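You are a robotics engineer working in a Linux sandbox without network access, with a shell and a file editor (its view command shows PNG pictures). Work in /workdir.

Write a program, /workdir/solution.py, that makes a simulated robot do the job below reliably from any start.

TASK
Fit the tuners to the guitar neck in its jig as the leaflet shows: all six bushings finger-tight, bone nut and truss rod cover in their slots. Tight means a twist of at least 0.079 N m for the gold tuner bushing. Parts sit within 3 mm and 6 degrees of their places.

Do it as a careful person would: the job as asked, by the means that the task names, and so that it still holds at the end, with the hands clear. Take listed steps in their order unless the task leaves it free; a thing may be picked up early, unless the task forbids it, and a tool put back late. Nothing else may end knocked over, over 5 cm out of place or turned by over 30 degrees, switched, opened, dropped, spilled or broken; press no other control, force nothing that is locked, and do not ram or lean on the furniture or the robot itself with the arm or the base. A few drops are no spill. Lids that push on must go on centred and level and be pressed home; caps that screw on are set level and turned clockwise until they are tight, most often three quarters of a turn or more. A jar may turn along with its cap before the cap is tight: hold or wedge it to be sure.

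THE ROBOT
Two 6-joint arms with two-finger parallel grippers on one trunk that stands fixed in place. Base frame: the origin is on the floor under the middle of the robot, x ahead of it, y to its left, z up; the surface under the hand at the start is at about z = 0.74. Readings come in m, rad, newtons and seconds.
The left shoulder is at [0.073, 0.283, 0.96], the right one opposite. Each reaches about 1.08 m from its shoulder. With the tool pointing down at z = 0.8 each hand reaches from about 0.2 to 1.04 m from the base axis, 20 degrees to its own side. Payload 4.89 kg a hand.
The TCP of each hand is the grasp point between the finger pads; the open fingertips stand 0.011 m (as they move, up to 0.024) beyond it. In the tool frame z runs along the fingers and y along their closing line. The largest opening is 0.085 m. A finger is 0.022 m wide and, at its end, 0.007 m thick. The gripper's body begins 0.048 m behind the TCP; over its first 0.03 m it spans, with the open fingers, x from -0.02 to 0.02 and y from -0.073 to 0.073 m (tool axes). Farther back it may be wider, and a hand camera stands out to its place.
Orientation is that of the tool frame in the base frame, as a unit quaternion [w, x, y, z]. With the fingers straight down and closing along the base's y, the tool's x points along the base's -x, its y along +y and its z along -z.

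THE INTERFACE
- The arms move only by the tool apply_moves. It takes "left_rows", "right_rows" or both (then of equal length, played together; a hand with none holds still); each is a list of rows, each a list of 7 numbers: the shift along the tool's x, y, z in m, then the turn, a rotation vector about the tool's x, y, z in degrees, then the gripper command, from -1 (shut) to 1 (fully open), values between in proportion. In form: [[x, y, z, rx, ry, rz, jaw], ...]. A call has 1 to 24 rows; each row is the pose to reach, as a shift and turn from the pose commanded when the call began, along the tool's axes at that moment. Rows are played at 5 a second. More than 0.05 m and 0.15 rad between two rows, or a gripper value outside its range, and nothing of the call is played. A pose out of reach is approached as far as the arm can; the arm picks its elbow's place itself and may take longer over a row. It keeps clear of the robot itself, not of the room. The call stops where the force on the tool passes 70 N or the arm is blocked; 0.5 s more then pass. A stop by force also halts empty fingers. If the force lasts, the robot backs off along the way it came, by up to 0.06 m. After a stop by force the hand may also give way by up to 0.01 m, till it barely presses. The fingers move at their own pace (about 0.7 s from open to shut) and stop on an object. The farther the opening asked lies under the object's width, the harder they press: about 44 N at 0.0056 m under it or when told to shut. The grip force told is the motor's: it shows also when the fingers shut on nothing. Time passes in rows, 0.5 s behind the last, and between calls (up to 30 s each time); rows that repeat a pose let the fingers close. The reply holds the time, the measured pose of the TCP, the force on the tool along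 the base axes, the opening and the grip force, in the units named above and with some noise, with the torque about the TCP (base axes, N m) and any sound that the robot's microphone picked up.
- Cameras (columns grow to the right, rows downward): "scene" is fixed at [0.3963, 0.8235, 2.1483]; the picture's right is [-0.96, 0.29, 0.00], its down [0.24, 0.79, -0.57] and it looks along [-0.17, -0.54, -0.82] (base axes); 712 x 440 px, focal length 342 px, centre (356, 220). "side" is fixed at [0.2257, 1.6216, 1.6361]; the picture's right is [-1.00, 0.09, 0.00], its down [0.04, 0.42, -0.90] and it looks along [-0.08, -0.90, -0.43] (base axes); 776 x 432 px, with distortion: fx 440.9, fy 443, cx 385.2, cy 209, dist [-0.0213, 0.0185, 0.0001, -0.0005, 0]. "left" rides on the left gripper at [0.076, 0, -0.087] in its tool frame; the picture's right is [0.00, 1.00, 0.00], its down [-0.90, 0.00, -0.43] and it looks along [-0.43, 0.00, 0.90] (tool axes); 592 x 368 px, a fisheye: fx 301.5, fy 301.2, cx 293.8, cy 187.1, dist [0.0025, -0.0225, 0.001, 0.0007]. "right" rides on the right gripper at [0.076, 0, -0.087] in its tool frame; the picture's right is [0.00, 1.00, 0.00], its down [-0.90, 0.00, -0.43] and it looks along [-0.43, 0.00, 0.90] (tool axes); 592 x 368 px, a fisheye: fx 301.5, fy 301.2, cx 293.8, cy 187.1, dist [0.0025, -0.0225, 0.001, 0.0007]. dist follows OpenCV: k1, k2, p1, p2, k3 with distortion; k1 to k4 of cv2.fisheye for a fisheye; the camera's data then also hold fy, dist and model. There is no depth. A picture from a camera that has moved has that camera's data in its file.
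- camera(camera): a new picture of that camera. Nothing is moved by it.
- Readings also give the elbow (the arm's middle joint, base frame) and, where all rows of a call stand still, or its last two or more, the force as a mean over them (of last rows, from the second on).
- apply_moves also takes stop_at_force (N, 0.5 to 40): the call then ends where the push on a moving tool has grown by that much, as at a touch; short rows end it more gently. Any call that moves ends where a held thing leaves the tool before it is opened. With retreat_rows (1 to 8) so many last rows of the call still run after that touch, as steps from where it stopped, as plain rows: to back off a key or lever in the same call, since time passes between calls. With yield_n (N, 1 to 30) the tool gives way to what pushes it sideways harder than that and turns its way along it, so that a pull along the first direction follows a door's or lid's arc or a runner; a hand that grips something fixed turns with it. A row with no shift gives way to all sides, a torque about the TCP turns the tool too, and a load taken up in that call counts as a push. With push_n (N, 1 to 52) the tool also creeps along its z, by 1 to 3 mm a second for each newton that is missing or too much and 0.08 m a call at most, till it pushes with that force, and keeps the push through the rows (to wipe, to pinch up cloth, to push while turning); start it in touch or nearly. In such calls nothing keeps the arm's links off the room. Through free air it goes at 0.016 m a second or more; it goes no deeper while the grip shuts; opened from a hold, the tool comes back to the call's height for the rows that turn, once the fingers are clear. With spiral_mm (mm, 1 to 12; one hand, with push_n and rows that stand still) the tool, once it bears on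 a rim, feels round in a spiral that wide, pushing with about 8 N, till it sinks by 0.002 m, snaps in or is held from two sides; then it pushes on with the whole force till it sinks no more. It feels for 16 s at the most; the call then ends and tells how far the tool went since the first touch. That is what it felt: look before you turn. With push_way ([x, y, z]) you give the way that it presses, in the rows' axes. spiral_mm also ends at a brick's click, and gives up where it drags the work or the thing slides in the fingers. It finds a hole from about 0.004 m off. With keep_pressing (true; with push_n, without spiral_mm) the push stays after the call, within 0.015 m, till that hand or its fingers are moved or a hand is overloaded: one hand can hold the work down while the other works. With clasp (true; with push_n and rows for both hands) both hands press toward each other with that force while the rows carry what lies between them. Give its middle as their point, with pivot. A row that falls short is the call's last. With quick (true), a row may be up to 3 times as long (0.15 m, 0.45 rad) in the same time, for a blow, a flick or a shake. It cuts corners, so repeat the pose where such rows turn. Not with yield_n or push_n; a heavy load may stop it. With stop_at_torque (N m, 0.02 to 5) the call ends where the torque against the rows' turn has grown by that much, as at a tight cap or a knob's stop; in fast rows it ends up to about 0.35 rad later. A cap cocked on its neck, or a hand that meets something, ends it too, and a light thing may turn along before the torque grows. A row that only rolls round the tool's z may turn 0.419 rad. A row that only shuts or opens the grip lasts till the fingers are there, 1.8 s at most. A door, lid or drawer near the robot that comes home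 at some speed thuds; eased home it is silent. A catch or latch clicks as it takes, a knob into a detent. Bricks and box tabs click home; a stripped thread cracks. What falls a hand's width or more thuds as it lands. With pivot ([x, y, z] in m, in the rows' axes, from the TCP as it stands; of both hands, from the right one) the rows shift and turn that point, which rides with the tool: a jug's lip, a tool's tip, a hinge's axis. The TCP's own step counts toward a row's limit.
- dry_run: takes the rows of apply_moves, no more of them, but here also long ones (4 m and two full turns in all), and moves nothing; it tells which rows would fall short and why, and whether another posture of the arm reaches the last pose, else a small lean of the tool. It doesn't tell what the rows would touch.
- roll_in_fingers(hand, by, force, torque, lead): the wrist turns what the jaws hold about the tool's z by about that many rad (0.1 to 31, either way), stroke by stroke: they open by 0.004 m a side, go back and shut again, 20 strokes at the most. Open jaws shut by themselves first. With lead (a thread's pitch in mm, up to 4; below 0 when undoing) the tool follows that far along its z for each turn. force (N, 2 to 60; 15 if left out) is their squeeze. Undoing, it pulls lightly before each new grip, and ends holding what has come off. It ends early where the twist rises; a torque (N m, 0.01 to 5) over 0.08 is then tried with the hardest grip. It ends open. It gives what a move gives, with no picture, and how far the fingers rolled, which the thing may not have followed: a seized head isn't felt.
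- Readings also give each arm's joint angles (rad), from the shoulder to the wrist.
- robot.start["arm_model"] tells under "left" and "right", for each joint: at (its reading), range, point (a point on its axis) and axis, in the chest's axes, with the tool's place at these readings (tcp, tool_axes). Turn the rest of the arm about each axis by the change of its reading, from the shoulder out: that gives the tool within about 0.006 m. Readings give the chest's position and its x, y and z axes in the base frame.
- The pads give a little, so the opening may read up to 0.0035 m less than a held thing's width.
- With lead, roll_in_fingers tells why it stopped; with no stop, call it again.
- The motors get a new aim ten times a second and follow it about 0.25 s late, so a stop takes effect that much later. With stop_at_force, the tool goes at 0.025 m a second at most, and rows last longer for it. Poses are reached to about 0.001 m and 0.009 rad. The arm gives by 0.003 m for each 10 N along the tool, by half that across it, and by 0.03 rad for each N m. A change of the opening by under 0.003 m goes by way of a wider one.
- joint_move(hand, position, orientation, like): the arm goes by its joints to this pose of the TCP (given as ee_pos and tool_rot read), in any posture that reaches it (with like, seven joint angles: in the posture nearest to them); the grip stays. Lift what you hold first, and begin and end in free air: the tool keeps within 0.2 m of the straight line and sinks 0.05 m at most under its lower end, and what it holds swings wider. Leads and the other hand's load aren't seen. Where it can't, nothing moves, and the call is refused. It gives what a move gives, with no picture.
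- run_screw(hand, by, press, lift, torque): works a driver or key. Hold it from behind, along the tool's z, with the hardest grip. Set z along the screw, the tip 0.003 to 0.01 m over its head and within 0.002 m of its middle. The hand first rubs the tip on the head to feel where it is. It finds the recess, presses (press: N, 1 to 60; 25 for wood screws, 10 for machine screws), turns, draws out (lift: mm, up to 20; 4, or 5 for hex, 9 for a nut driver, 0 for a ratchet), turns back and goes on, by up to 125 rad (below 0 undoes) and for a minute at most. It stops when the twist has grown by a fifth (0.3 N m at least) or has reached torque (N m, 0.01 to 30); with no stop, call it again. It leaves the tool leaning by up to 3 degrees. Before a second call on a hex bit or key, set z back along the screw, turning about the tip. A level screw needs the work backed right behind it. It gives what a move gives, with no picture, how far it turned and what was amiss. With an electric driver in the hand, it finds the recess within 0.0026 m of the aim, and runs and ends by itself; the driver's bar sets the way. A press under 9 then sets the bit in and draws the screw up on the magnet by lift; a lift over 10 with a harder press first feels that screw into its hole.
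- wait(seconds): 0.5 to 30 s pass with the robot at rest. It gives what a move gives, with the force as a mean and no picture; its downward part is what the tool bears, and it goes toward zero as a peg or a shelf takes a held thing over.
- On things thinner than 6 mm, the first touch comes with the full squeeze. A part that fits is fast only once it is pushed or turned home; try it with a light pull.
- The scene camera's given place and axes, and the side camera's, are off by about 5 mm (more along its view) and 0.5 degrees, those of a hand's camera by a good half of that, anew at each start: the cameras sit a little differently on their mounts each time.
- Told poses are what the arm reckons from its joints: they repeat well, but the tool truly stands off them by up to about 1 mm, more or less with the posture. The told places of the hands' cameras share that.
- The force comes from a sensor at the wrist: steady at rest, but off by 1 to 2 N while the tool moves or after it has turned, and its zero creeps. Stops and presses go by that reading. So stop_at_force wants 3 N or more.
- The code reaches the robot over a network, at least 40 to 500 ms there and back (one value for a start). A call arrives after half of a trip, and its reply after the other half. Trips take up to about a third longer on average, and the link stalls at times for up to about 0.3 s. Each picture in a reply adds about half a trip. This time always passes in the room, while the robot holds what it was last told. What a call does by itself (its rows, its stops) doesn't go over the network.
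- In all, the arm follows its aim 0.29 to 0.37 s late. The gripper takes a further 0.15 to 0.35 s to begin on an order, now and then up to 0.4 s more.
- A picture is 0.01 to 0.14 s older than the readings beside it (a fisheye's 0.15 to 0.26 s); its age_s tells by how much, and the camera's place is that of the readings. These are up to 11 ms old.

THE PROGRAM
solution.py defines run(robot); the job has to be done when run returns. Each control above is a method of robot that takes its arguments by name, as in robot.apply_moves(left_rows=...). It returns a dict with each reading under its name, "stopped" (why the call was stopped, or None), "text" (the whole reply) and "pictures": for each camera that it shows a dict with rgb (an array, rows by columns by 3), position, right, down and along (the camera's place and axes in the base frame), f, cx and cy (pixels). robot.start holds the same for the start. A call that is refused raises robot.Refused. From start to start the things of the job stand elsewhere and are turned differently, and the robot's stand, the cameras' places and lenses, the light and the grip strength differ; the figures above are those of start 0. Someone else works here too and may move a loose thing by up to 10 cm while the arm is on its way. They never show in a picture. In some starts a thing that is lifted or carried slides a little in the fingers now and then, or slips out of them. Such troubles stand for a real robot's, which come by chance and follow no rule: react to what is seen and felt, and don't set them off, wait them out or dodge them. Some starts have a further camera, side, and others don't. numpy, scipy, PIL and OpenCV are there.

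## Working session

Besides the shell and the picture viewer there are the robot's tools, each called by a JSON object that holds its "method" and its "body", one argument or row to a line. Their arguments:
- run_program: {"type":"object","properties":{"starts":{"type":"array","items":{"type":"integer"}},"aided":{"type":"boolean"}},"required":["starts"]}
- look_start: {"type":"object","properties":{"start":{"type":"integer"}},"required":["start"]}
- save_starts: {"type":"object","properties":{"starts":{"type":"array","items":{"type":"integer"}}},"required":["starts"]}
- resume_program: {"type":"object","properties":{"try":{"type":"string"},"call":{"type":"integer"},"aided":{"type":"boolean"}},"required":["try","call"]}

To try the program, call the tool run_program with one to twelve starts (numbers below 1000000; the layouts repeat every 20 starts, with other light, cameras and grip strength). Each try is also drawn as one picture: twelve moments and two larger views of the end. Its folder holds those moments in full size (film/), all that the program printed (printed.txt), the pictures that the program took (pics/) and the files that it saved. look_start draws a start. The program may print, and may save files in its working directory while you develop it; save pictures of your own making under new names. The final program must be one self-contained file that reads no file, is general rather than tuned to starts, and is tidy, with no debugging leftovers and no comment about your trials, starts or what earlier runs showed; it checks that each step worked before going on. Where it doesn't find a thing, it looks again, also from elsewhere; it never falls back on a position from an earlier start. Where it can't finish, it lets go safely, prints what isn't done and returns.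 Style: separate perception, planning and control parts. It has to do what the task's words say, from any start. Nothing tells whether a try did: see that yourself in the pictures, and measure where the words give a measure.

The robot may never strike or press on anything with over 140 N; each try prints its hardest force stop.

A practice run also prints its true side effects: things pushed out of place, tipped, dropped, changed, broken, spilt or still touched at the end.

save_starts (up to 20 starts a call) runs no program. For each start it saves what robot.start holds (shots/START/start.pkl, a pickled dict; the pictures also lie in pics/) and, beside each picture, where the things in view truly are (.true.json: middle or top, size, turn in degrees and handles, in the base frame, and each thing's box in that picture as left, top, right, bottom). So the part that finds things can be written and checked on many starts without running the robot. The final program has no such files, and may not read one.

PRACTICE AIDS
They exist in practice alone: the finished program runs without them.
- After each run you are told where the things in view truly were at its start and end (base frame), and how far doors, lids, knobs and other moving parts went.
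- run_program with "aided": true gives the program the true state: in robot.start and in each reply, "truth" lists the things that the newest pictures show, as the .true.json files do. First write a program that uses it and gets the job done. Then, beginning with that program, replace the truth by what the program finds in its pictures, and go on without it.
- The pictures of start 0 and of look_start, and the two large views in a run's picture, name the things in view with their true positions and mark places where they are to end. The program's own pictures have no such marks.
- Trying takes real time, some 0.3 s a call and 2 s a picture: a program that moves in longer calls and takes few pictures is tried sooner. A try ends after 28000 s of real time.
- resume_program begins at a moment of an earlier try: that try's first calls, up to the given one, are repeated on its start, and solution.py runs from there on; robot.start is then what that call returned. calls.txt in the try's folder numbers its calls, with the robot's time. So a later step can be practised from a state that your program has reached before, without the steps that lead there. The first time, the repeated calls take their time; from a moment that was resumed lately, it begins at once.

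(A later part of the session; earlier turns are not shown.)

```bash
cd /workdir && cat src/h2_parts.py src/h3_neck.py src/i_run.py
```

```text
class PartFitter:
    """Handles the tuners, the bushings, the nut and the cover."""

    def __init__(self, observer):
        self.observer, self.bench = observer, observer.bench
        self.shunned = []  # poses of the tool in which a grasp has failed
        self.origin = None  # the pose of the tool in which it took up the part that it holds

    def advance(self, shape):
        """Does the next thing that is due for the parts of a shape: makes one fast in its seat, or fetches one."""
        loose = self.bench.filled[shape] - self.bench.fast[shape]
        if shape is TUNER or not loose:
            self.fetch(shape)
        elif shape is BUSHING:
            self.tighten(min(loose))
        else:
            self.press(shape)

    def fetch(self, shape):
        """Finds a part and puts it in a seat, or else lays it on the tray, more nearly the right way up."""
        observer, lead = self.observer, self.observer.find(shape)
        hands = sorted(observer.hands, key=lambda hand: hand is not observer.hand_for(lead.place))
        plan = plan_handling(self.bench, hands, lead, self.shunned)
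        if not plan:
            self.bench.setbacks.append(lead.place)
            raise Setback(f"the fingers cannot get at a {shape.name}")
        grasp, aside = plan
        if aside:
            self.pick(grasp, lead)
            self.set_down(grasp, aside)
        else:
            if shape in (NUT, COVER):
                observer.gauge = None
            observer.measure_jig(grasp.hand)
            self.pick(grasp, lead)
            self.insert(grasp)

    def pick(self, grasp, lead):
        """Takes up a part, after a last look at it."""
        hand, shape, bench = grasp.hand, grasp.shape, self.bench
        hand.width = grasp.opening
        self.observer.move(hand, grasp.tool(lead.pose).backed(HOVER))
        view = hand.look()
        pose = refine([view], shape, lead.pose, give=(1, 1, 0.1, 0.01, 0.01, 1.5))
        if agreement(view, shape, pose)[0] < 0.27:
            bench.setbacks.append(lead.place)
            raise Setback(f"the {shape.name} is not where it was")
        self.origin = grasp.tool(pose)
        if bench.over_jig(lead.place):
            self.observer.gauge = None
        if trouble := self.seize(grasp, self.origin):
            self.shunned.append(self.origin)
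            bench.setbacks.append(lead.place)
            hand.let_go(grasp.opening)
            raise Setback(f"the fingers {trouble} at a {shape.name}")
        hand.grasp = grasp
        bench.leads.remove(lead)
        hand.check_hold()

    @staticmethod
    def seize(grasp, tool):
        """Closes the fingers at a pose and lifts gently. Returns what was amiss, or None."""
        hand = grasp.hand
        hand.settle(tool.backed(HOVER / 2))
        if hand.feel(tool, 5, 2 * MM) and hand.pose.gap(tool)[0] > 1.5 * MM:
            return "met something"
        hand.grip(0)
        if not hand.holds(grasp.width):
            return f"closed to {hand.opening / MM:.1f} mm"
        grasp.held = grasp.held.shifted(X * hand.pose.local(tool.p)[0])
        if hand.feel(tool.shifted(0.016 * Z), 4, 2 * MM) and hand.holds(grasp.width):
            hand.feel(tool, 8)
            return "felt it held down"
        return None

    def insert(self, grasp):
        """Carries a held part to a seat, feels it in, and checks it."""
        hand, shape, bench = grasp.hand, grasp.shape, self.bench
        relief = bench.relief(bench.jig.p)
        option = placement(grasp, bench.jig, bench.open_seats(shape), relief)
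        if not option:
            raise Setback(f"the {shape.name} cannot be brought to its seat")
        _, number, seat = option
        tool, place = grasp.tool(bench.jig @ seat), bench.jig(seat(shape.middle))
        tool = tool.shifted(Z * max(shortfall(grasp, tool, relief), 0))
        self.observer.gauge = None
        self.observer.move(hand, tool.shifted(Z * 0.03), pace=0.5)
        if not self.feel_in(grasp, tool):
            bench.expect(shape, place)
            raise Setback(f"the {shape.name} does not go into its seat")
        hand.let_go(grasp.width + 8 * MM)
        if not all(self.observer.inspect(shape, [number], hand)):
            bench.expect(shape, place)
            raise Setback(f"the {shape.name} does not sit in its seat")

    def feel_in(self, grasp, tool):
        """Lowers a held part to a pose of the tool, and beside it if it bears on a rim. Tells whether it went in.

        A part that has slid in the fingers stops the hand early; it is in where it sinks deeper than beside.
        """
        seating = SEATING[grasp.shape]
        goals, heights = [tool.shifted(self.bench.jig.R @ hop) for hop in seating.hops], []
        for goal in goals:
            heights.append(self.probe(grasp.hand, goal))
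            best = int(np.argmin(heights))
            if heights[best] < max(seating.slack, max(heights) - 2.5 * MM):
                return goals[best] is goal or self.probe(grasp.hand, goals[best]) < heights[best] + 1 * MM
        return False

    @staticmethod
    def probe(hand, goal):
        """Lowers the hand onto a goal from above. Returns how far above it the hand has stopped."""
        above = goal.shifted(Z * 0.018)
        if hand.pose.p[2] < above.p[2]:
            hand.go(hand.aim.shifted(Z * (above.p[2] - hand.aim.p[2])), step=0.005)
        hand.settle(above)
        hand.feel(goal.shifted(-Z * 2 * MM), 4, 1.2 * MM)
        hand.check_hold()
        return hand.pose.p[2] - goal.p[2]

    def set_down(self, grasp, tool):
        """Lets a held part down at a pose of the tool; it will be found again there."""
        hand = grasp.hand
        self.observer.move(hand, tool.shifted(Z * 0.02), pace=0.5)
        hand.feel(tool.shifted(-Z * 0.5 * MM))
        self.bench.expect(grasp.shape, hand.pose(grasp.held(grasp.shape.middle)))
        hand.let_go(grasp.opening)

    def recover(self, grasp):
        """After a setback: puts down the part that a hand still holds, or looks where it has fallen."""
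        hand, shape, bench = grasp.hand, grasp.shape, self.bench
        pose = hand.pose @ grasp.held
        if hand.holds(grasp.width):
            hand.go(hand.pose.shifted(Z * 0.02), step=0.008)
            self.set_down(*plan_set_down([grasp], pose, bench.tray, bench.relief(bench.tray.p)) or (grasp, self.origin))
            return
        hand.let_go(grasp.width + 8 * MM)
        place = pose(shape.middle)
        under = [number for number in bench.open_seats(shape) if apart(bench.seat(shape, number).p, place) < 0.02]
        if not (under and any(self.observer.inspect(shape, under))):
            self.observer.look_round(place)
            if bench.over_jig(place):
                bench.expect(shape, np.array([*place[:2], bench.ground(place).height(place) + 7 * MM]))

    # ---- Making parts fast

    def press(self, shape):
        """Presses the nut or the cover home with the shut fingertips."""
        top = self.bench.seat(shape, 0)(shape.corners[:, 2].max() * Z)
        hand = self.observer.hand_for(top)
        tool = Pose(top + fingertip(0) * Z, turn(Z, hand.arm.heading(top)) @ DOWN)
        hand.grip(0)
        self.observer.move(hand, tool.backed(0.012))
        hand.feel(tool.backed(-4 * MM), 8, 1 * MM)
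        hand.go(hand.pose.backed(HOVER))
        if not all(self.observer.inspect(shape, [0], hand)):
            raise Setback(f"the {shape.name} has not stayed in its seat")
        self.bench.fast[shape].add(0)

    def tighten(self, number):
        """Turns a bushing on its post until it is down on the headstock and takes the torque."""
        bench, tight = self.bench, False
        hand = self.observer.hand_for(bench.seat(BUSHING, number).p)
        for _ in range(5):
            pose, = self.observer.inspect(BUSHING, [number], hand)
            if not pose:
                raise Setback("a bushing is not on its post")
            home = bench.seat(BUSHING, number).p[2] - THREAD
            height = float(np.clip(pose.p[2] - home, 0, THREAD))
            if tight and height < 2.2 * MM:
                bench.fast[BUSHING].add(number)
                return
            self.reach_for_hexagon(hand, upright([*pose.p[:2], home + height], pose.yaw))
            if tight:  # it has jammed on the way down, so it is eased back first
                hand.twist(-7.0, 0.3)
            tight = hand.twist(height / PITCH * 2 * np.pi + 9 + 7 * tight, TORQUE) and hand.twist(1.0, TORQUE)
            hand.let_go(22 * MM)
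        raise Setback("a bushing does not tighten")

    def reach_for_hexagon(self, hand, pose):
        """Lowers the open fingers round a bushing on its post, square to two of its flats."""
        tools = [pose @ Pose((5.5 * MM + fingertip(12 * MM)) * Z, turn(Z, yaw) @ DOWN) for yaw in range(0, 360, 60)]
        tool = min(tools, key=lambda tool: abs(hand.arm.posture(tool)[1]))
        hand.grip(22 * MM)
        self.observer.gauge = None
        self.observer.move(hand, tool.backed(0.02))
        if hand.feel(tool, 5, 2 * MM):
            hand.let_go(22 * MM)
            raise Setback("the fingers met something at a bushing on its post")


class NeckFitter:
    """Moves the neck with the right hand, as the left hand's camera guides it."""

    HOLD = Pose(mm(-270, 0, 6), DOWN)  # the tool in the neck's frame, where the neck is in balance

    def __init__(self, observer):
        self.observer, self.bench, self.hand = observer, observer.bench, observer.right

    def advance(self):
        """Lays the neck on the jig over its six tuners; one that lies badly there goes back on its board."""
        bench = self.bench
        if not any(bench.over_jig(corner) for corner in bench.neck(NECK.corners)):
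            if not all(self.observer.inspect(TUNER, range(len(HOLES)), self.observer.left)):
                raise Setback("a tuner has come out of its seat")
            seat = self.find_seat()
            self.lower(self.pick(), seat)
        self.observer.gauge = None
        bench.neck_fitted = self.lies_right()
        if not bench.neck_fitted:
            self.put_back(self.pick())
            raise Setback("the neck did not lie in its place on the jig")

    def look_along(self, neck):
        """Views along a neck at a pose, from toward its heel. The last is from above the place to hold it."""
        above = (neck @ self.HOLD).backed(0.06)
        return [self.observer.look_from(self.hand, above.shifted(-back * neck.R[:, 0])) for back in (0.12, 0)]

    def find_seat(self):
        """Where the neck is to lie: its headstock in the left camera's measure, its middle in the right camera's."""
        seat = self.bench.jig @ HEADSTOCK
        plank = fit_slab(self.look_along(seat), PLANK, self.bench.jig)
        if not plank:
            raise Setback("the jig's plank is not in sight")
        along = seat.p - plank(self.HOLD.p)
        return upright(seat.p, np.degrees(np.arctan2(along[1], along[0])))

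    def locate(self):
        """Measures the neck where it lies, and leaves the hand above its middle."""
        bench, observer = self.bench, self.observer
        for _ in range(3):
            views = observer.look(self.hand, bench.neck.p, FROM_TWO_SIDES)
            neck = fit_headstock(views, bench.neck, (9, 9, 9, 3, 0.3, 9))
            if neck := neck and fit_fretboard(self.look_along(neck), neck):
                bench.neck = neck
                return neck
            bench.neck = observer.find_neck(bench.neck)
        raise Setback("the neck cannot be measured")

    def pick(self):
        """Takes up the neck and returns the grasp."""
        hand, neck = self.hand, self.locate()
        tool, opening = neck @ self.HOLD, 80 * MM
        hand.grip(opening)
        hand.settle(tool.backed(0.04))
        if hand.feel(tool.backed(-0.01), 5, 2.5 * MM):  # closing fingers grow longer, so there must be room under them
            tool = hand.pose.backed(0.011)
        hand.go(tool)
        near = tool.gap(neck @ self.HOLD)[0] < 0.012
        if near:
            hand.grip(0)
        if not (near and hand.holds(50 * MM)):
            hand.let_go(opening)
            raise Setback("the fingers have missed the neck")
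        hand.grasp, self.bench.neck = Grasp(hand, NECK, tool.inverse() @ neck, 50 * MM, opening), None
        hand.go(hand.aim.shifted(HOVER * Z), step=0.005)
        return hand.grasp

    def watch(self, grasp):
        """Measures the held neck, its headstock by the left camera and its middle by the right. Returns its pose."""
        hand, bench = self.hand, self.bench
        expected = bench.neck = hand.pose @ grasp.held
        views = self.observer.look(self.observer.left, expected.p, [(-20, 10, 15, 0.17), (60, 20, 12, 0.17)])
        bench.neck = None
        hand.check_hold()
        head = (fit_headstock(views, expected, (9, 9, 9, 2, 3, 3))
                or find_headstock(views, expected, (0.25, 0.2), range(-6, 7, 2), mm(0, -12, 12)))
        if not head:
            raise Setback("the headstock of the held neck is not in sight")
        middle = expected(self.HOLD.p * X)
        neck = Pose(head.p, swing(expected.R[:, 0], head.p - middle) @ expected.R)
        neck = fit_fretboard([hand.look()], neck) or neck
        grasp.held = hand.pose.inverse() @ neck
        return neck

    def lower(self, grasp, seat):
        """Brings the held neck over the posts and lets it down on the tuners, stirring it if it sticks."""
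        hand, above = self.hand, seat.shifted(Z * 0.042)
        self.observer.move(hand, grasp.tool(above), pace=0.4)
        for _ in range(3):
            off = apart(self.watch(grasp).p, above.p)
            hand.settle(grasp.tool(above))
            if off < 1 * MM:
                break
        for reach in mm(1, 1.6, 2.2, 0):
            hand.feel(grasp.tool(seat).shifted(-Z * 2 * MM))
            if self.watch(grasp).p[2] - seat.p[2] < 3.5 * MM:
                self.bench.neck = seat
                hand.let_go(grasp.opening)
                return
            here = hand.aim
            hand.play([here.shifted(reach * turn(Z, degrees) @ X) for degrees in range(0, 720, 45)] + [here] * 2)
        raise Setback("the neck does not go down over the tuners")

    def lies_right(self):
        """Whether the headstock is down on the tuners and the heel lies over the middle of the jig."""
        seat = self.bench.jig @ HEADSTOCK
        neck = fit_headstock(self.observer.look(self.observer.left, seat.p, FROM_THREE_SIDES), seat, (4, 4, 4, 3, 1, 2))
        if not neck or apart(neck.p, seat.p) > 4 * MM or abs(neck.p[2] - seat.p[2]) > 2 * MM or neck.tilt > 4:
            return False
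        self.bench.neck, views = neck, self.look_along(seat)
        neck, plank = fit_fretboard(views, neck), fit_slab(views, PLANK, self.bench.jig)
        return bool(neck and plank and abs(plank.local(neck(mm(-350, 0, 0)))[1]) < 3 * MM)

    def put_back(self, grasp):
        """Lays the held neck back on its board."""
        hand, bench = self.hand, self.bench
        self.observer.move(hand, grasp.tool(bench.board).shifted(Z * 0.02), pace=0.4)
        hand.feel(grasp.tool(bench.board).shifted(-Z * 0.025))
        bench.neck = hand.pose @ grasp.held
        hand.let_go(grasp.opening)

    def recover(self, grasp):
        """After a setback: lays the neck back if the hand still holds it, or looks where it has fallen."""
        hand, bench = self.hand, self.bench
        bench.neck, self.observer.gauge = hand.pose @ grasp.held, None
        self.observer.park(self.observer.left)
        if hand.holds(grasp.width):
            bench.neck = None
            hand.go(hand.pose.shifted(Z * HOVER), step=0.004)
            self.put_back(grasp)
        else:
            hand.let_go(grasp.opening)
            bench.neck = self.observer.find_neck(bench.neck)


# ======================================================================================================================
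# The job
# ======================================================================================================================

class Step:
    """A step of the job: a test of whether it is done, an action that takes it further, and the rounds left for it."""

    def __init__(self, name, done, action, rounds):
        self.name, self.done, self.action, self.rounds = name, done, action, rounds


class Job:
    """The leaflet's steps. Each round goes to the first of them that is not done."""

    def __init__(self, robot):
        self.observer = Observer(robot)
        self.parts, self.neck = PartFitter(self.observer), NeckFitter(self.observer)
        bench, self.checked = self.observer.bench, False

        def part_step(name, shape, tally, rounds):
            return Step(name, lambda: len(tally[shape]) == len(SEATS[shape]), lambda: self.parts.advance(shape), rounds)

        self.steps = [Step("the look over the bench", lambda: bench.surveyed, self.observer.survey, 4),
                      part_step("the tuners", TUNER, bench.filled, 36),
                      Step("the neck", lambda: bench.neck_fitted, self.neck.advance, 10),
                      part_step("the bushings", BUSHING, bench.fast, 48),
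                      part_step("the bone nut", NUT, bench.fast, 18),
                      part_step("the truss rod cover", COVER, bench.fast, 18),
                      Step("the last check", lambda: self.checked, self.check, 4)]

    def check(self):
        """Looks whether the nut is still in its slot after the work beside it."""
        self.checked = all(self.observer.inspect(NUT, [0]))

    def undone(self):
        return [step for step in self.steps if not step.done()]

    def recover(self):
        """Deals with what a setback has left in a hand, or taken from it. Tells whether there was anything."""
        grasps = [hand.grasp for hand in self.observer.hands if hand.grasp]
        for grasp in grasps:
            (self.neck if grasp.shape is NECK else self.parts).recover(grasp)
        return bool(grasps)

    @staticmethod
    def attempt(name, action):
        try:
            action()
        except Setback as setback:
            print(f"Setback with {name}: {setback}")

    def run(self):
        while (step := next(iter(self.undone()), None)) and step.rounds > 0:
            step.rounds -= 1
            self.attempt(step.name, lambda: self.recover() or step.action())
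        for _ in range(2):
            self.attempt("putting down", self.recover)
        for hand in self.observer.hands:
            self.attempt("clearing the hands", functools.partial(self.observer.park, hand))
        left = [step.name for step in self.undone()]
        print("Not done: " + ", ".join(left) if left else "All is fitted.")


def run(robot):
    Job(robot).run()
```

```bash
cd /workdir && cat src/d2_bench.py src/d3_parts.py
```

```text
# ---- The large things on the bench

def largest_patch(views, frame, size, test):
    """The places on a plane of the largest patch whose colours pass a test in most of the views that show it."""
    flats = [Flat(view, frame, size, 2 * MM) for view in views]
    votes = sum(flat.free * np.where(test(flat.rgb, view), 1.0, -0.9) for view, flat in zip(views, flats))
    mask = cv2.morphologyEx((votes > 0).astype(np.uint8), cv2.MORPH_OPEN, np.ones((5, 5), np.uint8))
    count, labels, stats, _ = cv2.connectedComponentsWithStats(mask)
    if count < 2:
        return np.zeros((0, 3))
    return flats[0].point(np.argwhere(labels == 1 + stats[1:, cv2.CC_STAT_AREA].argmax())[:, ::-1])


def rectangle(points):
    """The pose of the smallest level rectangle round points, with its x along the longer sides, and its measures."""
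    centre, sides, yaw = cv2.minAreaRect((points[:, :2] / MM).astype(np.float32))
    return upright([*mm(*centre), points[0, 2]], yaw + 90 * (sides[0] < sides[1])), mm(max(sides), min(sides))


def find_slab(views, height, test, measures):
    """The pose of a level rectangle of a colour and of about the given measures, or None."""
    points = largest_patch(views, Pose([0.7, 0, height]), (0.9, 1.2), test)
    if len(points) < 50:
        return None
    pose, found = rectangle(points)
    return pose if np.abs(found - measures).max() < 25 * MM else None


def find_tray(views):
    """The red tray, with its pegs toward the robot."""
    tray = find_slab(views, TABLE + 10 * MM, lambda rgb, _: tints(rgb)[0] > 0.68, mm(312, 138))
    return tray and facing(tray, X)


def find_jig(views):
    """The jig, by its blue block and the side of that on which its plank lies."""
    block = find_slab(views, TABLE + 33.5 * MM, lambda rgb, _: np.subtract(*tints(rgb)) < -0.15, mm(124, 76))
    return block and max(block, facing(block, -block.R[:, 0]), key=lambda way: sum(
        evidence([view], PLANK, fit_slab([view], PLANK, way) or way) for view in views))


def facing(pose, direction):
    """A pose or the same turned half round, whichever has its x nearer to a direction."""
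    return pose if pose.R[:, 0] @ direction > 0 else pose @ upright((0, 0, 0), 180)


def fit_slab(views, shape, pose, rise=0.01, least=0.35):
    """Draws a level shape onto its edges. Returns its pose, or None if the views agree with it less than they must."""
    pose = refine(views, shape, pose, (8, 6, 4, 2, 1.5, 1.5), (5, 5, rise, 0.01, 0.01, 3), about=np.zeros(3))
    return pose if mean_agreement(views, shape, pose) > least else None


def search_slab(views, shape, pose):
    """The best pose of a level shape that may have been moved away from a pose."""
    turns = [turn(Z, yaw) @ pose.R for yaw in range(-20, 21, 2)]
    starts = [pose, *search(views[0], shape, turns, pose(shape.middle), 0.08)]
    fits = filter(None, (fit_slab(views, shape, start) for start in starts))
    return max(fits, key=lambda fit: mean_agreement(views, shape, fit), default=pose)


def find_leaflet(views, around):
    """The leaflet, a card that leans back from its foot, as a stair of boxes."""
    paper = largest_patch(views, Pose([*around[:2], TABLE]), (0.9, 1.0),
                          lambda rgb, view: rgb[..., 2] > 1.55 * np.percentile(view.rgb[..., 2], 75))
    if len(paper) < 2000:
        return []
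    outline = paper[ConvexHull(paper[:, :2]).vertices]
    sides = np.roll(outline, -1, 0) - outline
    foot = np.argmax(-sides[:, 1] * (np.abs(sides[:, 0]) < 0.7 * np.abs(sides[:, 1])))
    frame = upright(outline[foot], np.degrees(np.arctan2(sides[foot, 0], -sides[foot, 1])))
    depth, along, _ = frame.local(paper).T / MM
    ends = along[depth < 40].min() - 10, along[depth < 40].max() + 10
    return [frame(box((height / 1.6 - 15, 220), ends, (0, height)) * MM) for height in range(20, 300, 20)]


def ring_map(flat):
    """High where the map shows the bright ring of a tuner hole."""
    half = int(8.5 * MM / flat.pitch)
    radius = np.hypot(*np.mgrid[-half:half + 1, -half:half + 1]) * flat.pitch / MM
    bands = [np.exp(-0.5 * ((radius - middle) / 0.45) ** 2) for middle in (5.7, 7.1, 4.2)]
    kernel = sum(share * band / band.sum() for share, band in zip((1, -0.75, -0.25), bands))
    return cv2.filter2D(np.log(flat.rgb[..., :2].sum(2) + 20), -1, kernel.astype(np.float32)) * flat.free


def ring_pattern(view, around, size, turns):
    """Where the six rings show best in a level area round a pose, as (how well, the headstock's pose)."""
    flat, best = Flat(view, around, size, 0.7 * MM), (0.0, None)
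    rings = cv2.dilate(np.clip(ring_map(flat), 0, 0.25), np.ones((4, 4), np.uint8))
    for degrees in turns:
        shifts = np.round(HOLES @ turn(Z, degrees).T / flat.pitch).astype(int)
        score = np.sort([np.roll(rings, (-y, -x), (0, 1)) for x, y, _ in shifts], axis=0)[:4].mean(0)
        if score.max() > best[0]:
            cell = np.unravel_index(score.argmax(), score.shape)[::-1]
            best = (score.max(), Pose(flat.point(cell), around.R @ turn(Z, degrees)))
    return best


def find_headstock(views, around, size, turns, rises):
    """Searches each view for the headstock at some heights round a pose. Returns its pose or None."""
    for view in views:
        patterns = [ring_pattern(view, around.shifted(Z * rise), size, turns) for rise in rises]
        for score, rough in sorted(patterns, key=lambda pattern: -pattern[0]):
            if neck := score > 0.03 and fit_headstock([view], rough, (9, 9, 20, 5, 2, 9)):
                face = refine([view], FACE, neck, (4, 3, 2, 1.5), (2, 2, 2, 3, 3, 2))
                if mean_agreement([view], FACE, face) > 0.43:
                    return neck
    return None


def ring_pixels(view, neck, reach):
    """For each hole's ring that a view shows within reach of its expected place: its number and its pixel."""
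    flat = Flat(view, neck, (0.096 + 2 * reach, 0.062 + 2 * reach), 0.25 * MM)
    rings, span, found = ring_map(flat), int(reach / flat.pitch), []
    for number, (column, row) in enumerate(np.round(flat.cell(neck(HOLES))).astype(int)):
        window = rings[row - span:row + span + 1, column - span:column + span + 1]
        down, right = np.unravel_index(window.argmax(), window.shape)
        row, column = row - span + down, column - span + right
        if window.max() > 0.1 and max(abs(down - span), abs(right - span)) < span:
            near = rings[row - 1:row + 2, column - 1:column + 2]
            fine = [(after - before) / (2 * (2 * peak - before - after) + 1e-9)
                    for before, peak, after in (near[1], near[:, 1])]
            found.append((number, view.project(flat.point(np.add([column, row], fine)))))
    return found


def fit_headstock(views, neck, give=(9, 9, 9, 0, 0, 9), camera=None):
    """The neck's pose from its six rings; with a camera, that camera's place on its tool as well.

    give is the leeway along and about the neck's axes, in mm and degrees. Returns None if the rings do not agree.
    """
    scale = np.concatenate([mm(*give[:3]), np.radians(give[3:]), mm(3, 3, 8), np.radians([0.5, 0.5, 0.5])])
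    mount, values = camera.mount if camera else None, np.zeros(12 if camera else 6)

    def apply(values):
        change = values * scale[:len(values)]
        if camera:
            camera.mount = mount @ Pose(change[6:9], spin(change[9:]))
        return neck @ Pose(change[:3], spin(change[3:6]))

    def misses(values):
        holes = apply(values)(HOLES)
        return np.concatenate([view.project(holes[number]) - pixel for view, number, pixel in seen] + [0.3 * values])

    for reach in mm(9, 4, 2):
        seen = [(view, *ring) for view in views for ring in ring_pixels(view, apply(values), reach)]
        if len(seen) < (15 if camera else 4):
            break
        values = least_squares(misses, values, loss="soft_l1", f_scale=0.4).x
    else:
        if np.median(np.abs(misses(values)[:2 * len(seen)])) < 0.5:
            return apply(values)
    apply(0 * values)
    return None


def fit_fretboard(views, neck):
    """Turns the neck's pose about its headstock onto the edges of its fretboard. None if the views do not show it."""
    give = (0.5, 0.01, 0.01, 0.01, 1, 1)
    neck = refine(views, FRETBOARD, neck, (10, 8, 6, 4, 2, 1.5, 1.5), give, neck.R, np.zeros(3))
    return neck if mean_agreement(views, FRETBOARD, neck) > 0.3 else None


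# ---- The loose parts

GOLDEN, ROUND, LONG = (BUSHING,), (TUNER, COVER), (NUT,)  # the parts that a kind of spot in a picture may be


class Lead:
    """A place where a loose part of some kind may lie. Once it has been looked at closely it has a shape and a pose."""

    def __init__(self, place, strength, kind):
        self.place, self.strength, self.kind = place, strength, kind
        self.shape = self.pose = None

    def identify(self, shape, pose):
        self.shape, self.pose, self.place, self.kind = shape, pose, pose(shape.middle), (shape,)
        return self

    def covers(self, place):
        return bool(self.shape) and apart(self.pose(self.shape.skin), place).min() < 5 * MM

    def bodies(self):
        if self.shape:
            return self.shape.bodies(self.pose)
        width, height = {GOLDEN: (20, 12), LONG: (44, 6)}.get(self.kind, (40, 42))
        return [prism(oval(width, count=12), -10, height) * MM + self.place]


def apart(first, second):
    """The level distance between places."""
    return np.linalg.norm((np.asarray(first) - second)[..., :2], axis=-1)


def spot_map(image, flat, radius):
    """High where an image over a map has a round bright spot of about this radius."""
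    width, free = radius / flat.pitch, flat.free.astype(np.float32)
    smooth = cv2.GaussianBlur(image * free, (0, 0), width) / (cv2.GaussianBlur(free, (0, 0), width) + 1e-6)
    xx, xy, yy = (cv2.Sobel(smooth, -1, dx, 2 - dx, scale=width ** 2 / 4) for dx in (2, 1, 0))
    return np.maximum(-(xx + yy) / 2 - 0.7 * np.hypot((xx - yy) / 2, xy), 0)


def bar_map(flat):
    """High where a map has a bright bar as long and as wide as the nut."""
    rim, (rows, columns) = int(40 * MM / flat.pitch), flat.free.shape
    thick = np.pad(cv2.morphologyEx(flat.light, cv2.MORPH_OPEN, disc(1)), rim, mode="edge")
    cells, bars = np.dstack(np.mgrid[-6:7, -6:7][::-1]) * flat.pitch, []
    for degrees in range(0, 180, 10):
        way = turn(Z, degrees)[:2, :2]
        kernel = np.exp(-0.5 * np.sum((cells @ way / mm(3.5, 1)) ** 2, -1)).astype(np.float32)
        smooth = cv2.filter2D(thick, -1, kernel / kernel.sum())

        def at(along, across):
            column, row = np.round(way @ mm(along, across) / flat.pitch).astype(int) + rim
            return smooth[row:row + rows, column:column + columns]

        around = [at(-31, 0), at(31, 0), *((at(-10, side) + at(10, side)) / 2 for side in (-9, 9))]
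        bars.append(np.min([at(-15, 0), at(0, 0), at(15, 0)], axis=0) - np.max(around, axis=0))
    return np.maximum(np.max(bars, axis=0), 0)


def find_leads(views, place, radius, ground, clutter):
    """The spots that views show on the ground round a place, strongest first. Those on clutter count less."""
    sums, weights = 0, 1e-3
    for view in views:
        flat = Flat(view, Pose([*place[:2], 7 * MM]), (2 * radius + 0.06,) * 2, 1.25 * MM, ground)
        spots = np.array([spot_map(np.clip(-tints(flat.rgb)[1], 0, 2), flat, 4.5 * MM),
                          np.maximum(spot_map(flat.light, flat, 5 * MM), spot_map(flat.light, flat, 10 * MM)),
                          0.3 * bar_map(flat)])
        covered = sample(cv2.dilate(view.paint(clutter), disc(3)), flat.pixels, cv2.INTER_NEAREST)
        shown = np.array([cv2.erode(flat.free.astype(np.uint8), disc(radius)) for radius in (4, 4, 14)])
        steep = flat.rays[..., 2]  # seen from straight above, brass is white with glare
        weight = shown * np.array([steep ** 8 * (1.01 - steep) * 10, steep ** 10, steep ** 10])
        weight *= ~ground.hides(flat.points, flat.rays)
        sums, weights = sums + weight * spots * (1 - 0.8 * covered), weights + weight
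    leads, within = [], (apart(flat.points, place) < radius) & (flat.points[..., 0] > NEAREST)
    for kind, strength in zip((GOLDEN, ROUND, LONG), (sums / weights).astype(np.float32)):
        peaks = (strength == cv2.dilate(strength, disc(8))) & (strength > 0.03) & within
        leads += [Lead(spot, float(value), kind) for spot, value in zip(flat.points[peaks], strength[peaks])]
    return sorted(leads, key=lambda lead: -lead.strength)


# For each shape: the leans in which it lies still on a level surface, and others that it has when propped on something.
STEADY = {TUNER: [turn(X, 0), turn(Y, 90), turn(Y, -90), turn(X, -90)],
          BUSHING: [turn(X, 0), turn(X, 180), turn(X, 46), turn(X, 102)],
          NUT: [turn(X, 0), turn(Y, 90), turn(Y, -90), turn(Y, 180)],
          COVER: [turn(X, 0), turn(X, 180), turn(X, 35), turn(X, -35)]}
PROPPED = {TUNER: [turn(X, 20), turn(X, -20), turn(Y, 20), turn(Y, -20)],
           BUSHING: [turn(X, 92) @ turn(Z, 30)], NUT: [], COVER: []}


def resting_turns(shape):
    """The orientations in which a part may lie, coarsely spaced."""
    turns = []
    for lean in STEADY[shape] + PROPPED[shape]:
        level = abs(lean[2, 2]) > 0.99
        step = {BUSHING: 10 if level else 15, NUT: 6}.get(shape, 10)
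        span = {BUSHING: 60, COVER: 180, NUT: 180}.get(shape, 360) if level else 360
        turns += [turn(Z, yaw) @ lean for yaw in range(0, span, step)]
    return turns


def all_turns():
    """Orientations spread evenly over all that there are."""
    heights = np.linspace(1, -1, 100)
    ups = [turn(Z, 137.5 * k) @ [np.sqrt(1 - height ** 2), 0, height] for k, height in enumerate(heights)]
    return [turn(Z, yaw) @ swing(up, Z) for up in ups for yaw in range(0, 360, 20)]


def lower(view, shape, pose, ground):
    """Slides a pose along a view's line of sight until it rests on the ground."""
    ray = unit(pose(shape.middle) - view.pose.p)
    for _ in range(2):
        pose = pose.shifted(ray * ground.gap(pose(shape.skin), -2) / -ray[2])
    return pose


def steadied(shape, pose):
    """The nearest pose in which the part would lie still on a level surface, and how far it is in degrees."""
    up = pose.R[2]
    ups = [lean[2] for lean in STEADY[shape]]
    if shape is BUSHING:
        ups = [np.array([*unit(up[:2]) * np.hypot(*other[:2]), other[2]]) for other in ups]
    nearest = max(ups, key=lambda other: other @ up)
    return pose.turned(swing(pose.R @ nearest, Z), pose(shape.middle)), angle_between(nearest, up)


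def polish(views, shape, pose, ground):
    """Fits a part freely and as lying still, and returns the better fit as (score, pose)."""
    free = refine(views, shape, pose, give=(5, 5, 3, 10, 10, 15))
    still, lean = steadied(shape, free)
    fits = [({TUNER: 0.9, NUT: 0.75}.get(shape, 0.8), free)]
    if lean < 25:
        still = lower(views[0], shape, still, ground)
        fits.append((1.0, refine(views, shape, still, (2, 1.5, 1.5), (3, 3, 0.1, 0.01, 0.01, 10))))

    def score(weight, pose):
        points = pose(shape.skin)
        afloat = max(ground.gap(points, 2), -ground.gap(points, -2), 1.5 * MM) - 1.5 * MM
        return weight * evidence(views, shape, pose) * max(1 - afloat / (15 * MM), 0.7)

    return max(((score(*fit), fit[1]) for fit in fits), key=lambda fit: fit[0])


def locate(views, shape, place, ground, tumbled):
    """The best fit of a shape near a place, as (score, pose). One that has tumbled may lean in any way."""
    turns, starts = all_turns() if tumbled else resting_turns(shape), []
    for standing in (True, False):
        leans = [matrix for matrix in turns if (matrix[2, 2] > 0.9) == standing]
        starts += search(views[0], shape, leans, place, 0.7 * shape.radius + 2 * MM,
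                         30 if shape is BUSHING or tumbled else 6)
    leeway = ((8, 6, 4, 3, 2), (6, 6, 6, 20, 20, 20)) if tumbled else ((4, 2), (4, 4, 1, 3, 3, 8))
    starts = [refine(views, shape, lower(views[0], shape, pose, ground), *leeway) for pose in starts]
    starts = sorted(starts, key=lambda pose: -evidence(views, shape, pose))[:4]
    if shape is NUT and starts:  # its outline is much the same on whichever side it lies
        best = starts[0]
        starts += [best.turned(turn(best.R[:, 1], roll), best(NUT.middle)) for roll in (90, 180, 270)]
    return max((polish(views, shape, pose, ground) for pose in starts), key=lambda fit: fit[0], default=(0, None))
```

```bash
cd /workdir && cat src/d4_model.py src/e_arm.py src/d1_fit.py
```

```text
def plausible(views, shape, pose):
    """Whether the views bear out a part at a pose, by its edges and its colour."""
    edges = mean_agreement(views, shape, pose)
    if shape is BUSHING:
        return edges > 0.3 and np.concatenate([brass(view, pose) for view in views]).mean() > 0.45
    if shape is NUT and np.median([*slot_depths(views, pose)] or 0) < 0.11 and not stands_out(views, pose):
        return False
    return edges > 0.41 and (shape is TUNER or pale(views, shape.bodies(pose)))


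def stands_out(views, pose):
    """Whether a nut that has fallen over, and may be hiding its slots, shows as a bright bar."""
    flats = [Flat(view, Pose(pose(NUT.middle)), mm(80, 80), 1.25 * MM) for view in views]
    return pose.tilt > 45 and np.median([bar_map(flat)[29:36, 29:36].max() for flat in flats]) > 0.5


def pale(views, bodies):
    """Whether the views show bodies as nearly white, and brighter than what lies round them."""
    inner, outer = [], []
    for view in views:
        mask = view.paint(bodies)
        inner.append(view.rgb[(mask & view.free) > 0])
        outer.append(view.rgb[(cv2.dilate(mask, disc(7)) & view.free) > cv2.dilate(mask, disc(2))])
    inner, outer = (np.median(np.vstack(colours), axis=0) for colours in (inner, outer))
    return np.abs(tints(inner)).max() < 0.6 and inner[1] > 1.15 * outer[1]


def find_seated(views, shape, seat):
    """The pose of the part that sits in a seat, or None. A bushing may have any yaw and be anywhere on its thread."""
    starts = [seat]
    if shape is BUSHING:
        starts = [seat @ upright(-Z * THREAD * share, yaw) for share in (0, 0.5, 1) for yaw in (0, 20, 40)]
    if shape is NUT:
        starts = [seat @ Pose(Y * along) for along in mm(0, -3.5, 3.5, -7, 7)]
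    give = (2, 2, 2, 4, 0.3 if shape is NUT else 4, 8)  # the nut's slot keeps it from rolling
    pose = max((refine(views, shape, start, (4, 3, 2, 1.5, 1.5), give, seat.R) for start in starts),
               key=lambda pose: evidence(views, shape, pose))
    off, degrees = pose(shape.middle) - seat(shape.middle), pose.gap(seat)[1]
    if shape is BUSHING:
        off, degrees = off - Z * np.clip(off[2], -THREAD, 0), pose.tilt / 2
    return pose if np.linalg.norm(off) < 2.3 * MM and degrees < 5 and plausible(views, shape, pose) else None


# ---- What is known of the bench

class Bench:
    """The poses of the large things, the leads to the loose parts, and the seats that are filled."""

    def __init__(self):
        self.jig = self.tray = self.board = self.neck = None
        self.leaflet, self.leads, self.setbacks = [], [], []
        self.surveyed = self.neck_fitted = False
        self.filled = {shape: set() for shape in SEATS}
        self.fast = {shape: set() for shape in SEATS}  # the seats whose parts have been turned or pressed home

    def open_seats(self, shape):
        return [number for number in range(len(SEATS[shape])) if number not in self.filled[shape]]

    def seat(self, shape, number):
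        return self.jig @ SEATS[shape][number]

    def fitted(self):
        """The parts that are in their seats, as (shape, pose)."""
        return [(shape, self.seat(shape, number)) for shape in SEATS for number in self.filled[shape]]

    def note_seat(self, shape, number, filled):
        """Notes whether a seat is filled. A part that has come out of it will be looked for there."""
        place = self.seat(shape, number)(shape.middle)
        if filled:
            self.filled[shape].add(number)
            self.leads = [lead for lead in self.leads if apart(lead.place, place) > 8 * MM]
        elif number in self.filled[shape]:
            self.filled[shape].discard(number)
            self.fast[shape].discard(number)
            self.expect(shape, place)

    def over_jig(self, place):
        along, across, _ = self.jig.local(place) / MM
        return -600 < along < 90 and abs(across) < 70

    def furniture(self):
        """The bodies of the things on which a loose part may lie."""
        things = [(JIG, self.jig), (BOARD, self.board), (NECK, self.neck), (TRAY, self.tray)]
        things += self.fitted() if self.jig else []
        return [body for shape, pose in things if pose for body in shape.bodies(pose)]

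    def clutter(self):
        """The bodies of the things that look like loose parts from afar."""
        bodies = [body for shape, pose in self.fitted() for body in shape.bodies(pose)]
        return bodies + [self.neck(mark) for mark in NECK_MARKS if self.neck] + [self.jig(LABEL)] + self.leaflet

    def ground(self, place, half=0.15):
        return Relief(self.furniture(), place, half)

    def relief(self, place, without=None, half=0.4, pitch=MM):
        """A relief of all that the hands must keep clear of."""
        loose = [lead for lead in self.leads if lead.shape or lead.strength > 0.14 and not self.over_jig(lead.place)]
        bodies = [body for lead in loose if lead is not without for body in lead.bodies()]
        return Relief(bodies + self.furniture() + self.leaflet, place, half, pitch)

    def skyline(self):
        """A coarse relief of all that is in reach."""
        return self.relief((0.6, 0), half=0.8, pitch=4 * MM)

    def explains(self, place):
        """Whether a place lies on a part that is already known."""
        return any(lead.covers(place) for lead in self.leads)

    def expect(self, shape, place):
        """Notes that a part has been left near a place."""
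        self.leads.append(Lead(place, 1.0, (shape,)))

    def glance(self, views, place, radius):
        """Renews the leads round a place from views from afar. Known parts stay known where these bear them out."""
        fresh = find_leads(views, place, radius, self.ground(place, radius + 0.1), self.clutter())
        self.leads = [lead for lead in self.leads if apart(lead.place, place) >= radius
                      or any(lead.covers(spot.place) for spot in fresh if spot.strength > 0.1)]
        self.leads += [lead for lead in fresh if not self.explains(lead.place)]

    def study(self, views, place, wanted, radius=0.06):
        """Finds the shapes and the poses of the parts round a place from close views, the first of them from above."""
        ground, near = self.ground(place), [lead for lead in self.leads if apart(lead.place, place) < radius]
        self.leads = [lead for lead in self.leads if lead not in near]
        fresh = [lead for lead in find_leads(views, place, radius, ground, self.clutter())
                 if lead.strength > (0.03 if apart(lead.place, place) < 0.015 else 0.1)]
        fresh.sort(key=lambda lead: (LONG, GOLDEN, ROUND).index(lead.kind))
        for lead in [lead for lead in near if lead.shape or lead.strength == 1] + fresh[:14]:
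            if not self.explains(lead.place) and self.recognise(views, lead, ground):
                self.leads.append(lead)
        if not self.explains(place) and not any(lead.shape is wanted for lead in self.known_near(place)):
            self.leads += filter(None, [self.recognise(views, Lead(place, 1.0, (wanted,)), ground, tumbled=True)])
        self.leads = [lead for lead in self.leads if lead.shape or not self.explains(lead.place)]

    def known_near(self, place):
        """The leads round a place whose shapes are known, the nearest first."""
        return sorted((lead for lead in self.leads if lead.shape and apart(lead.place, place) < 0.03),
                      key=lambda lead: apart(lead.place, place))

    def recognise(self, views, lead, ground, tumbled=False):
        """Gives a lead the shape and the pose that fit best and returns it; None if there is no such fit."""
        fits = [(*locate(views, shape, lead.place, ground, tumbled), shape)
                for shape in lead.kind if self.open_seats(shape)]
        if lead.shape:
            fits.append((*polish(views, lead.shape, lead.pose, ground), lead.shape))
        for _, pose, shape in sorted(fits, key=lambda fit: -fit[0]):
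            if pose and plausible(views, shape, pose) and not self.taken(pose(shape.middle)):
                if shape is NUT and pose.tilt < 45:
                    way = self.jig.R[:, 0] * -1 if self.over_jig(lead.place) else self.tray.R[:, 0]
                    pose = facing(pose, way)
                return lead.identify(shape, pose)
        return None

    def taken(self, place):
        """Whether a known part, loose or fitted, has its middle at a place."""
        parts = self.fitted() + [(lead.shape, lead.pose) for lead in self.leads if lead.shape]
        return any(np.linalg.norm(pose(shape.middle) - place) < 8 * MM for shape, pose in parts)

    def promise(self, lead, shape):
        """How well a lead is worth following in the search for a part. One that lies on the jig is in the way."""
        if lead.shape:
            worth = (lead.shape is shape) * (1.5 if self.over_jig(lead.place) else 0.9)
        else:
            worth = lead.strength * (1.0 if shape in lead.kind else 0.35)
        return worth * 0.4 ** sum(apart(lead.place, place) < 0.015 for place in self.setbacks)

    def best_lead(self, shape):
        return max(self.leads, key=lambda lead: self.promise(lead, shape), default=None)


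# ======================================================================================================================
# Planning
# ======================================================================================================================

HOVER = 0.035  # how far from a part, or from its seat, the hand stops to look
ABOVE_ALL = TABLE + 0.06  # no loose part stands as high
HOUSING = 0.065 * unit([way for way in itertools.product((-1, 0, 1), repeat=3) if any(way)])


class Arm:
    """What one arm can reach, from the model that the robot tells of it."""

    def __init__(self, start, side):
        model = start["arm_model"][side]
        chest = Pose(start["chest position"], np.array(start["chest axes"]).T)
        joints = [i for i, (low, high) in enumerate(model["range"]) if high > low]
        base, shoulder, elbow, wrist, _, hand = chest(np.array(model["point"])[joints])
        axes = np.array(model["axis"])[joints] @ chest.R.T
        across, tcp = axes[1], chest(model["tcp"])
        pivot = chest(model["point"][joints[4]])
        centre = pivot + axes[4] * np.dot(hand - pivot, axes[4])

        def in_plane(v):
            return np.linalg.norm(v - across * np.dot(v, across))

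        self.base = np.array([*base[:2], shoulder[2]])
        self.offset = np.dot(centre - base, across)
        self.tool_length = np.linalg.norm(tcp - centre)
        self.wrist_length = in_plane(centre - wrist)
        self.span = in_plane(elbow - shoulder) + in_plane(wrist - elbow)
        self.roll_limit = np.degrees(model["range"][joints[5]][1])
        self.balked = []  # poses that it has failed to get to, as where the robot's own body is in the way

    def posture(self, tool):
        """The share of its span that the arm uses, its last joint's angle, and the places of its wrist's housings."""
        along = tool.R[:, 2]
        centre = tool.p - self.tool_length * along
        out = centre - self.base
        heading = np.arctan2(out[1], out[0]) - np.arcsin(np.clip(self.offset / np.hypot(*out[:2]), -1, 1))
        across = np.array([-np.sin(heading), np.cos(heading), 0.0])
        link = unit(np.cross(along, across))
        wrist = centre - self.wrist_length * link
        stretch = np.linalg.norm(wrist - self.base - self.offset * across) / self.span
        roll = np.degrees(np.arctan2(np.dot(link, tool.R[:, 1]), -np.dot(link, tool.R[:, 0])))
        return stretch, roll, np.array([centre, wrist, wrist - self.offset * across])

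    def heading(self, place):
        return np.degrees(np.arctan2(*(place - self.base)[1::-1]))

    def skin(self, tool, *openings):
        """Points on the wrist, and on the hand at each of the openings."""
        housings = self.posture(tool)[2][:, None] + HOUSING
        return np.vstack([housings.reshape(-1, 3), *(tool(hand_skin(round(opening / MM))) for opening in openings)])

    def reaches(self, tool, spare_roll=8.0):
        stretch, roll, housings = self.posture(tool)
        return (0.25 < stretch < 0.985 and abs(roll) < self.roll_limit - spare_roll
                and housings[:, 2].min() > TABLE + 0.105
                and not any(tool.near(other, 0.04, 14) for other in self.balked))

    def drawn_in(self, tool):
        """A pose, drawn toward the shoulder if the arm's span falls short of it."""
        for _ in range(100):
            if self.posture(tool)[0] < 0.99:
                break
            tool = tool.shifted(2 * MM * unit((self.base - tool.p) * (1, 1, 0)))
        return tool

    def path(self, start, goal, step, step_degrees):
        """Poses along a straight line; the tool rolls the way round that its last joint allows."""
        lean = spin_of(swing(Z, start.R.T @ goal.R[:, 2]))
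        rest = spin(lean).T @ start.R.T @ goal.R
        roll = np.degrees(np.arctan2(rest[1, 0], rest[0, 0]))
        roll += 360 * np.round((self.posture(goal)[1] - self.posture(start)[1] - roll) / 360)
        count = max(np.linalg.norm(goal.p - start.p) / step,
                    np.hypot(roll, np.degrees(np.linalg.norm(lean))) / step_degrees * 1.1)
        count = max(1, int(np.ceil(count)))
        return [self.drawn_in(Pose(start.p + (goal.p - start.p) * t, start.R @ spin(lean * t) @ turn(Z, roll * t)))
                for t in np.arange(1, count + 1) / count]


# ---- Fitting a shape to the edges in pictures

def trace(view, shape, pose):
    """The edge points of a shape that a view shows: their places, pixels, normals, and lengths in pixels."""
    chosen, outline = shape.visible(pose.local(view.pose.p))
    points, steps = pose(shape.points[chosen]), shape.steps[chosen] @ pose.R.T
    pixels, ahead = view.project(np.stack([points, points + steps]))
    lengths = np.linalg.norm(ahead - pixels, axis=1) * np.where(outline, 1.0, 0.7)
    normals = unit((ahead - pixels) @ [[0, 1], [-1, 0]])
    shown = sample(view.free, pixels, cv2.INTER_NEAREST) > 0
    return points[shown], pixels[shown], normals[shown], lengths[shown]


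def belief(contrast):
    """From 0 to 1: how sure an edge of that contrast is."""
    return contrast ** 2 / (contrast ** 2 + 0.03 ** 2)


def agreement(view, shape, pose):
    """The mean belief in a shape's edges in a view, and their whole length in pixels."""
    _, pixels, normals, lengths = trace(view, shape, pose)
    if len(pixels) < 8:
        return 0.0, 0.0
    offsets = np.linspace(-2, 2, 17)
    contrast = view.contrast(pixels + offsets[:, None, None] * normals, normals[None])
    beliefs = belief(contrast.max(0)) * np.exp(-(offsets[contrast.argmax(0)] / 0.9) ** 2 / 2)
    return float(np.average(beliefs, weights=lengths)), float(lengths.sum())


def mean_agreement(views, shape, pose):
    means, lengths = np.array([agreement(view, shape, pose) for view in views]).T
    return means @ lengths / lengths.sum() if lengths.sum() > 30 else 0.0


def evidence(views, shape, pose):
    """Grows with each edge of the shape that the views show, and falls with each that they do not."""
    score = sum((mean - 0.3) * length for mean, length in (agreement(view, shape, pose) for view in views))
    if shape is BUSHING:
        score += sum(np.sum(2 * brass(view, pose) - 1) for view in views) / 4
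    if shape is NUT:
        score += sum(400 * np.clip(depth, 0, 0.3) - 20 for depth in slot_depths(views, pose))
    return score


def slot_depths(views, pose):
    """How much darker than their lands a nut's slots look in each view, on the face that is up."""
    rows = ON_TOP if pose.tilt < 45 else ON_SIDE * (np.sign(pose.R[2, 0]), 1, 1)
    for view in views if pose.tilt < 135 else ():
        pixels = view.project(pose(rows))
        shown = sample(view.free, pixels, cv2.INTER_NEAREST).all(0)
        whole = shown[:-1:2] & shown[2::2]
        if whole.sum() >= 3:
            light = np.log(sample(view.rgb, pixels)[..., 1].mean(0) + 10)
            yield np.median(((light[:-1:2] + light[2::2]) / 2 - light[1::2])[whole])


def brass(view, pose):
    """How golden the pixels are that a bushing at this pose would cover, its bore left out."""
    eye = pose.local(view.pose.p)
    mask = view.paint(BUSHING.bodies(pose)) & view.free
    if not 0 < eye[2] < 11 * MM:
        mask &= 1 - view.paint([pose(at_height(oval(7), 11 * (eye[2] > 0)) * MM)])
    return view.gold[mask > 0]


def refine(views, shape, pose, reaches=(3, 2, 1.5, 1.5), give=(5, 5, 5, 15, 15, 15), axes=np.eye(3), about=None):
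    """Draws a pose onto the edges near it. give: its leeway along and about the given axes, in mm and degrees."""
    scale = np.concatenate([np.array(give[:3]) * MM, np.radians(give[3:])])
    about = shape.middle if about is None else about
    moved = np.zeros(6)
    for reach in reaches:
        offsets = np.linspace(-reach, reach, 13)
        slopes, misses, weights = [], [], []
        for view in views:
            points, pixels, normals, lengths = trace(view, shape, pose)
            if len(points) < 8:
                continue
            contrast = view.contrast(pixels + offsets[:, None, None] * normals, normals[None])
            pull = (contrast * np.exp(-(offsets / reach) ** 2 / 2)[:, None]) ** 4 + 1e-16
            nudged = view.project(points + 0.1 * MM * axes.T[:, None])
            shifts = np.sum((nudged - pixels) * normals, -1).T / (0.1 * MM)
            slopes.append(np.hstack([shifts, np.cross((points - pose(about)) @ axes, shifts)]) * scale)
            misses.append(offsets @ pull / pull.sum(0))
            weights.append(lengths * belief(contrast.max(0)) / 3)
        if not slopes:
            break
        slopes, misses, weights = np.vstack(slopes), np.concatenate(misses), np.concatenate(weights)
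        step, trust = np.zeros(6), weights
        for _ in range(3):
            step = np.linalg.solve(slopes.T * trust @ slopes + np.eye(6), slopes.T * trust @ misses - moved)
            trust = weights / (1 + ((misses - slopes @ step) / (0.4 * reach)) ** 2)
        moved += step
        pose = pose.turned(spin(axes @ (step * scale)[3:]), pose(about)).shifted(axes @ (step * scale)[:3])
    return pose


def search(view, shape, turns, place, radius, keep=6):
    """Slides the shape, in each of the given turns, over the picture round a place; returns its best poses."""
    centre, eye = view.project(place), view.pose.p
    scale = view.focal[0] / np.linalg.norm(place - eye)
    stride = 2 if shape.radius * scale > 25 else 1
    span = int(radius * scale / stride) + 1
    half = span * stride + int(shape.radius * scale * 1.5) + 4
    patch = np.dstack(np.indices((2 * half + 1,) * 2)[::-1]) - half + centre
    angles = np.arange(8) * np.pi / 8
    maps = np.array([cv2.GaussianBlur(belief(view.contrast(patch, np.array([np.cos(a), np.sin(a)], np.float32))),
                                      (0, 0), 0.7 * stride) for a in angles])
    maps = np.where(sample(view.free, patch, cv2.INTER_NEAREST), maps - 0.2, 0).astype(np.float32)
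    windows = np.lib.stride_tricks.sliding_window_view(maps, (2 * span * stride + 1,) * 2, axis=(1, 2))
    found = []
    for matrix in turns:
        pose = Pose(place - matrix @ shape.middle, matrix)
        _, pixels, normals, lengths = trace(view, shape, pose)
        if len(pixels) < 8:
            continue
        picks = np.searchsorted(np.cumsum(lengths), (np.arange(70) + 0.5) / 70 * lengths.sum())
        columns, rows = np.clip(np.round(pixels[picks] - centre).astype(int) + half - span * stride,
                                0, windows.shape[1] - 1).T
        bins = np.round(np.arctan2(normals[picks, 1], normals[picks, 0]) / np.pi * 8).astype(int) % 8
        scores = windows[bins, rows, columns, ::stride, ::stride].mean(0) * lengths.sum()
        row, column = np.unravel_index(scores.argmax(), scores.shape)
        spot = view.hit(centre + (np.array([column, row]) - span) * stride, place[2])
        found.append((scores.max(), pose.shifted(spot - place)))
    best = []
    for _, pose in sorted(found, key=lambda entry: -entry[0]):
        if len(best) < keep and not any(alike(shape, pose, other, 3 * MM, 17) for other in best):
            best.append(pose)
    return best


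def alike(shape, first, second, distance, degrees):
    return (np.linalg.norm(first(shape.middle) - second(shape.middle)) < distance
            and first.gap(second)[1] < degrees)
```

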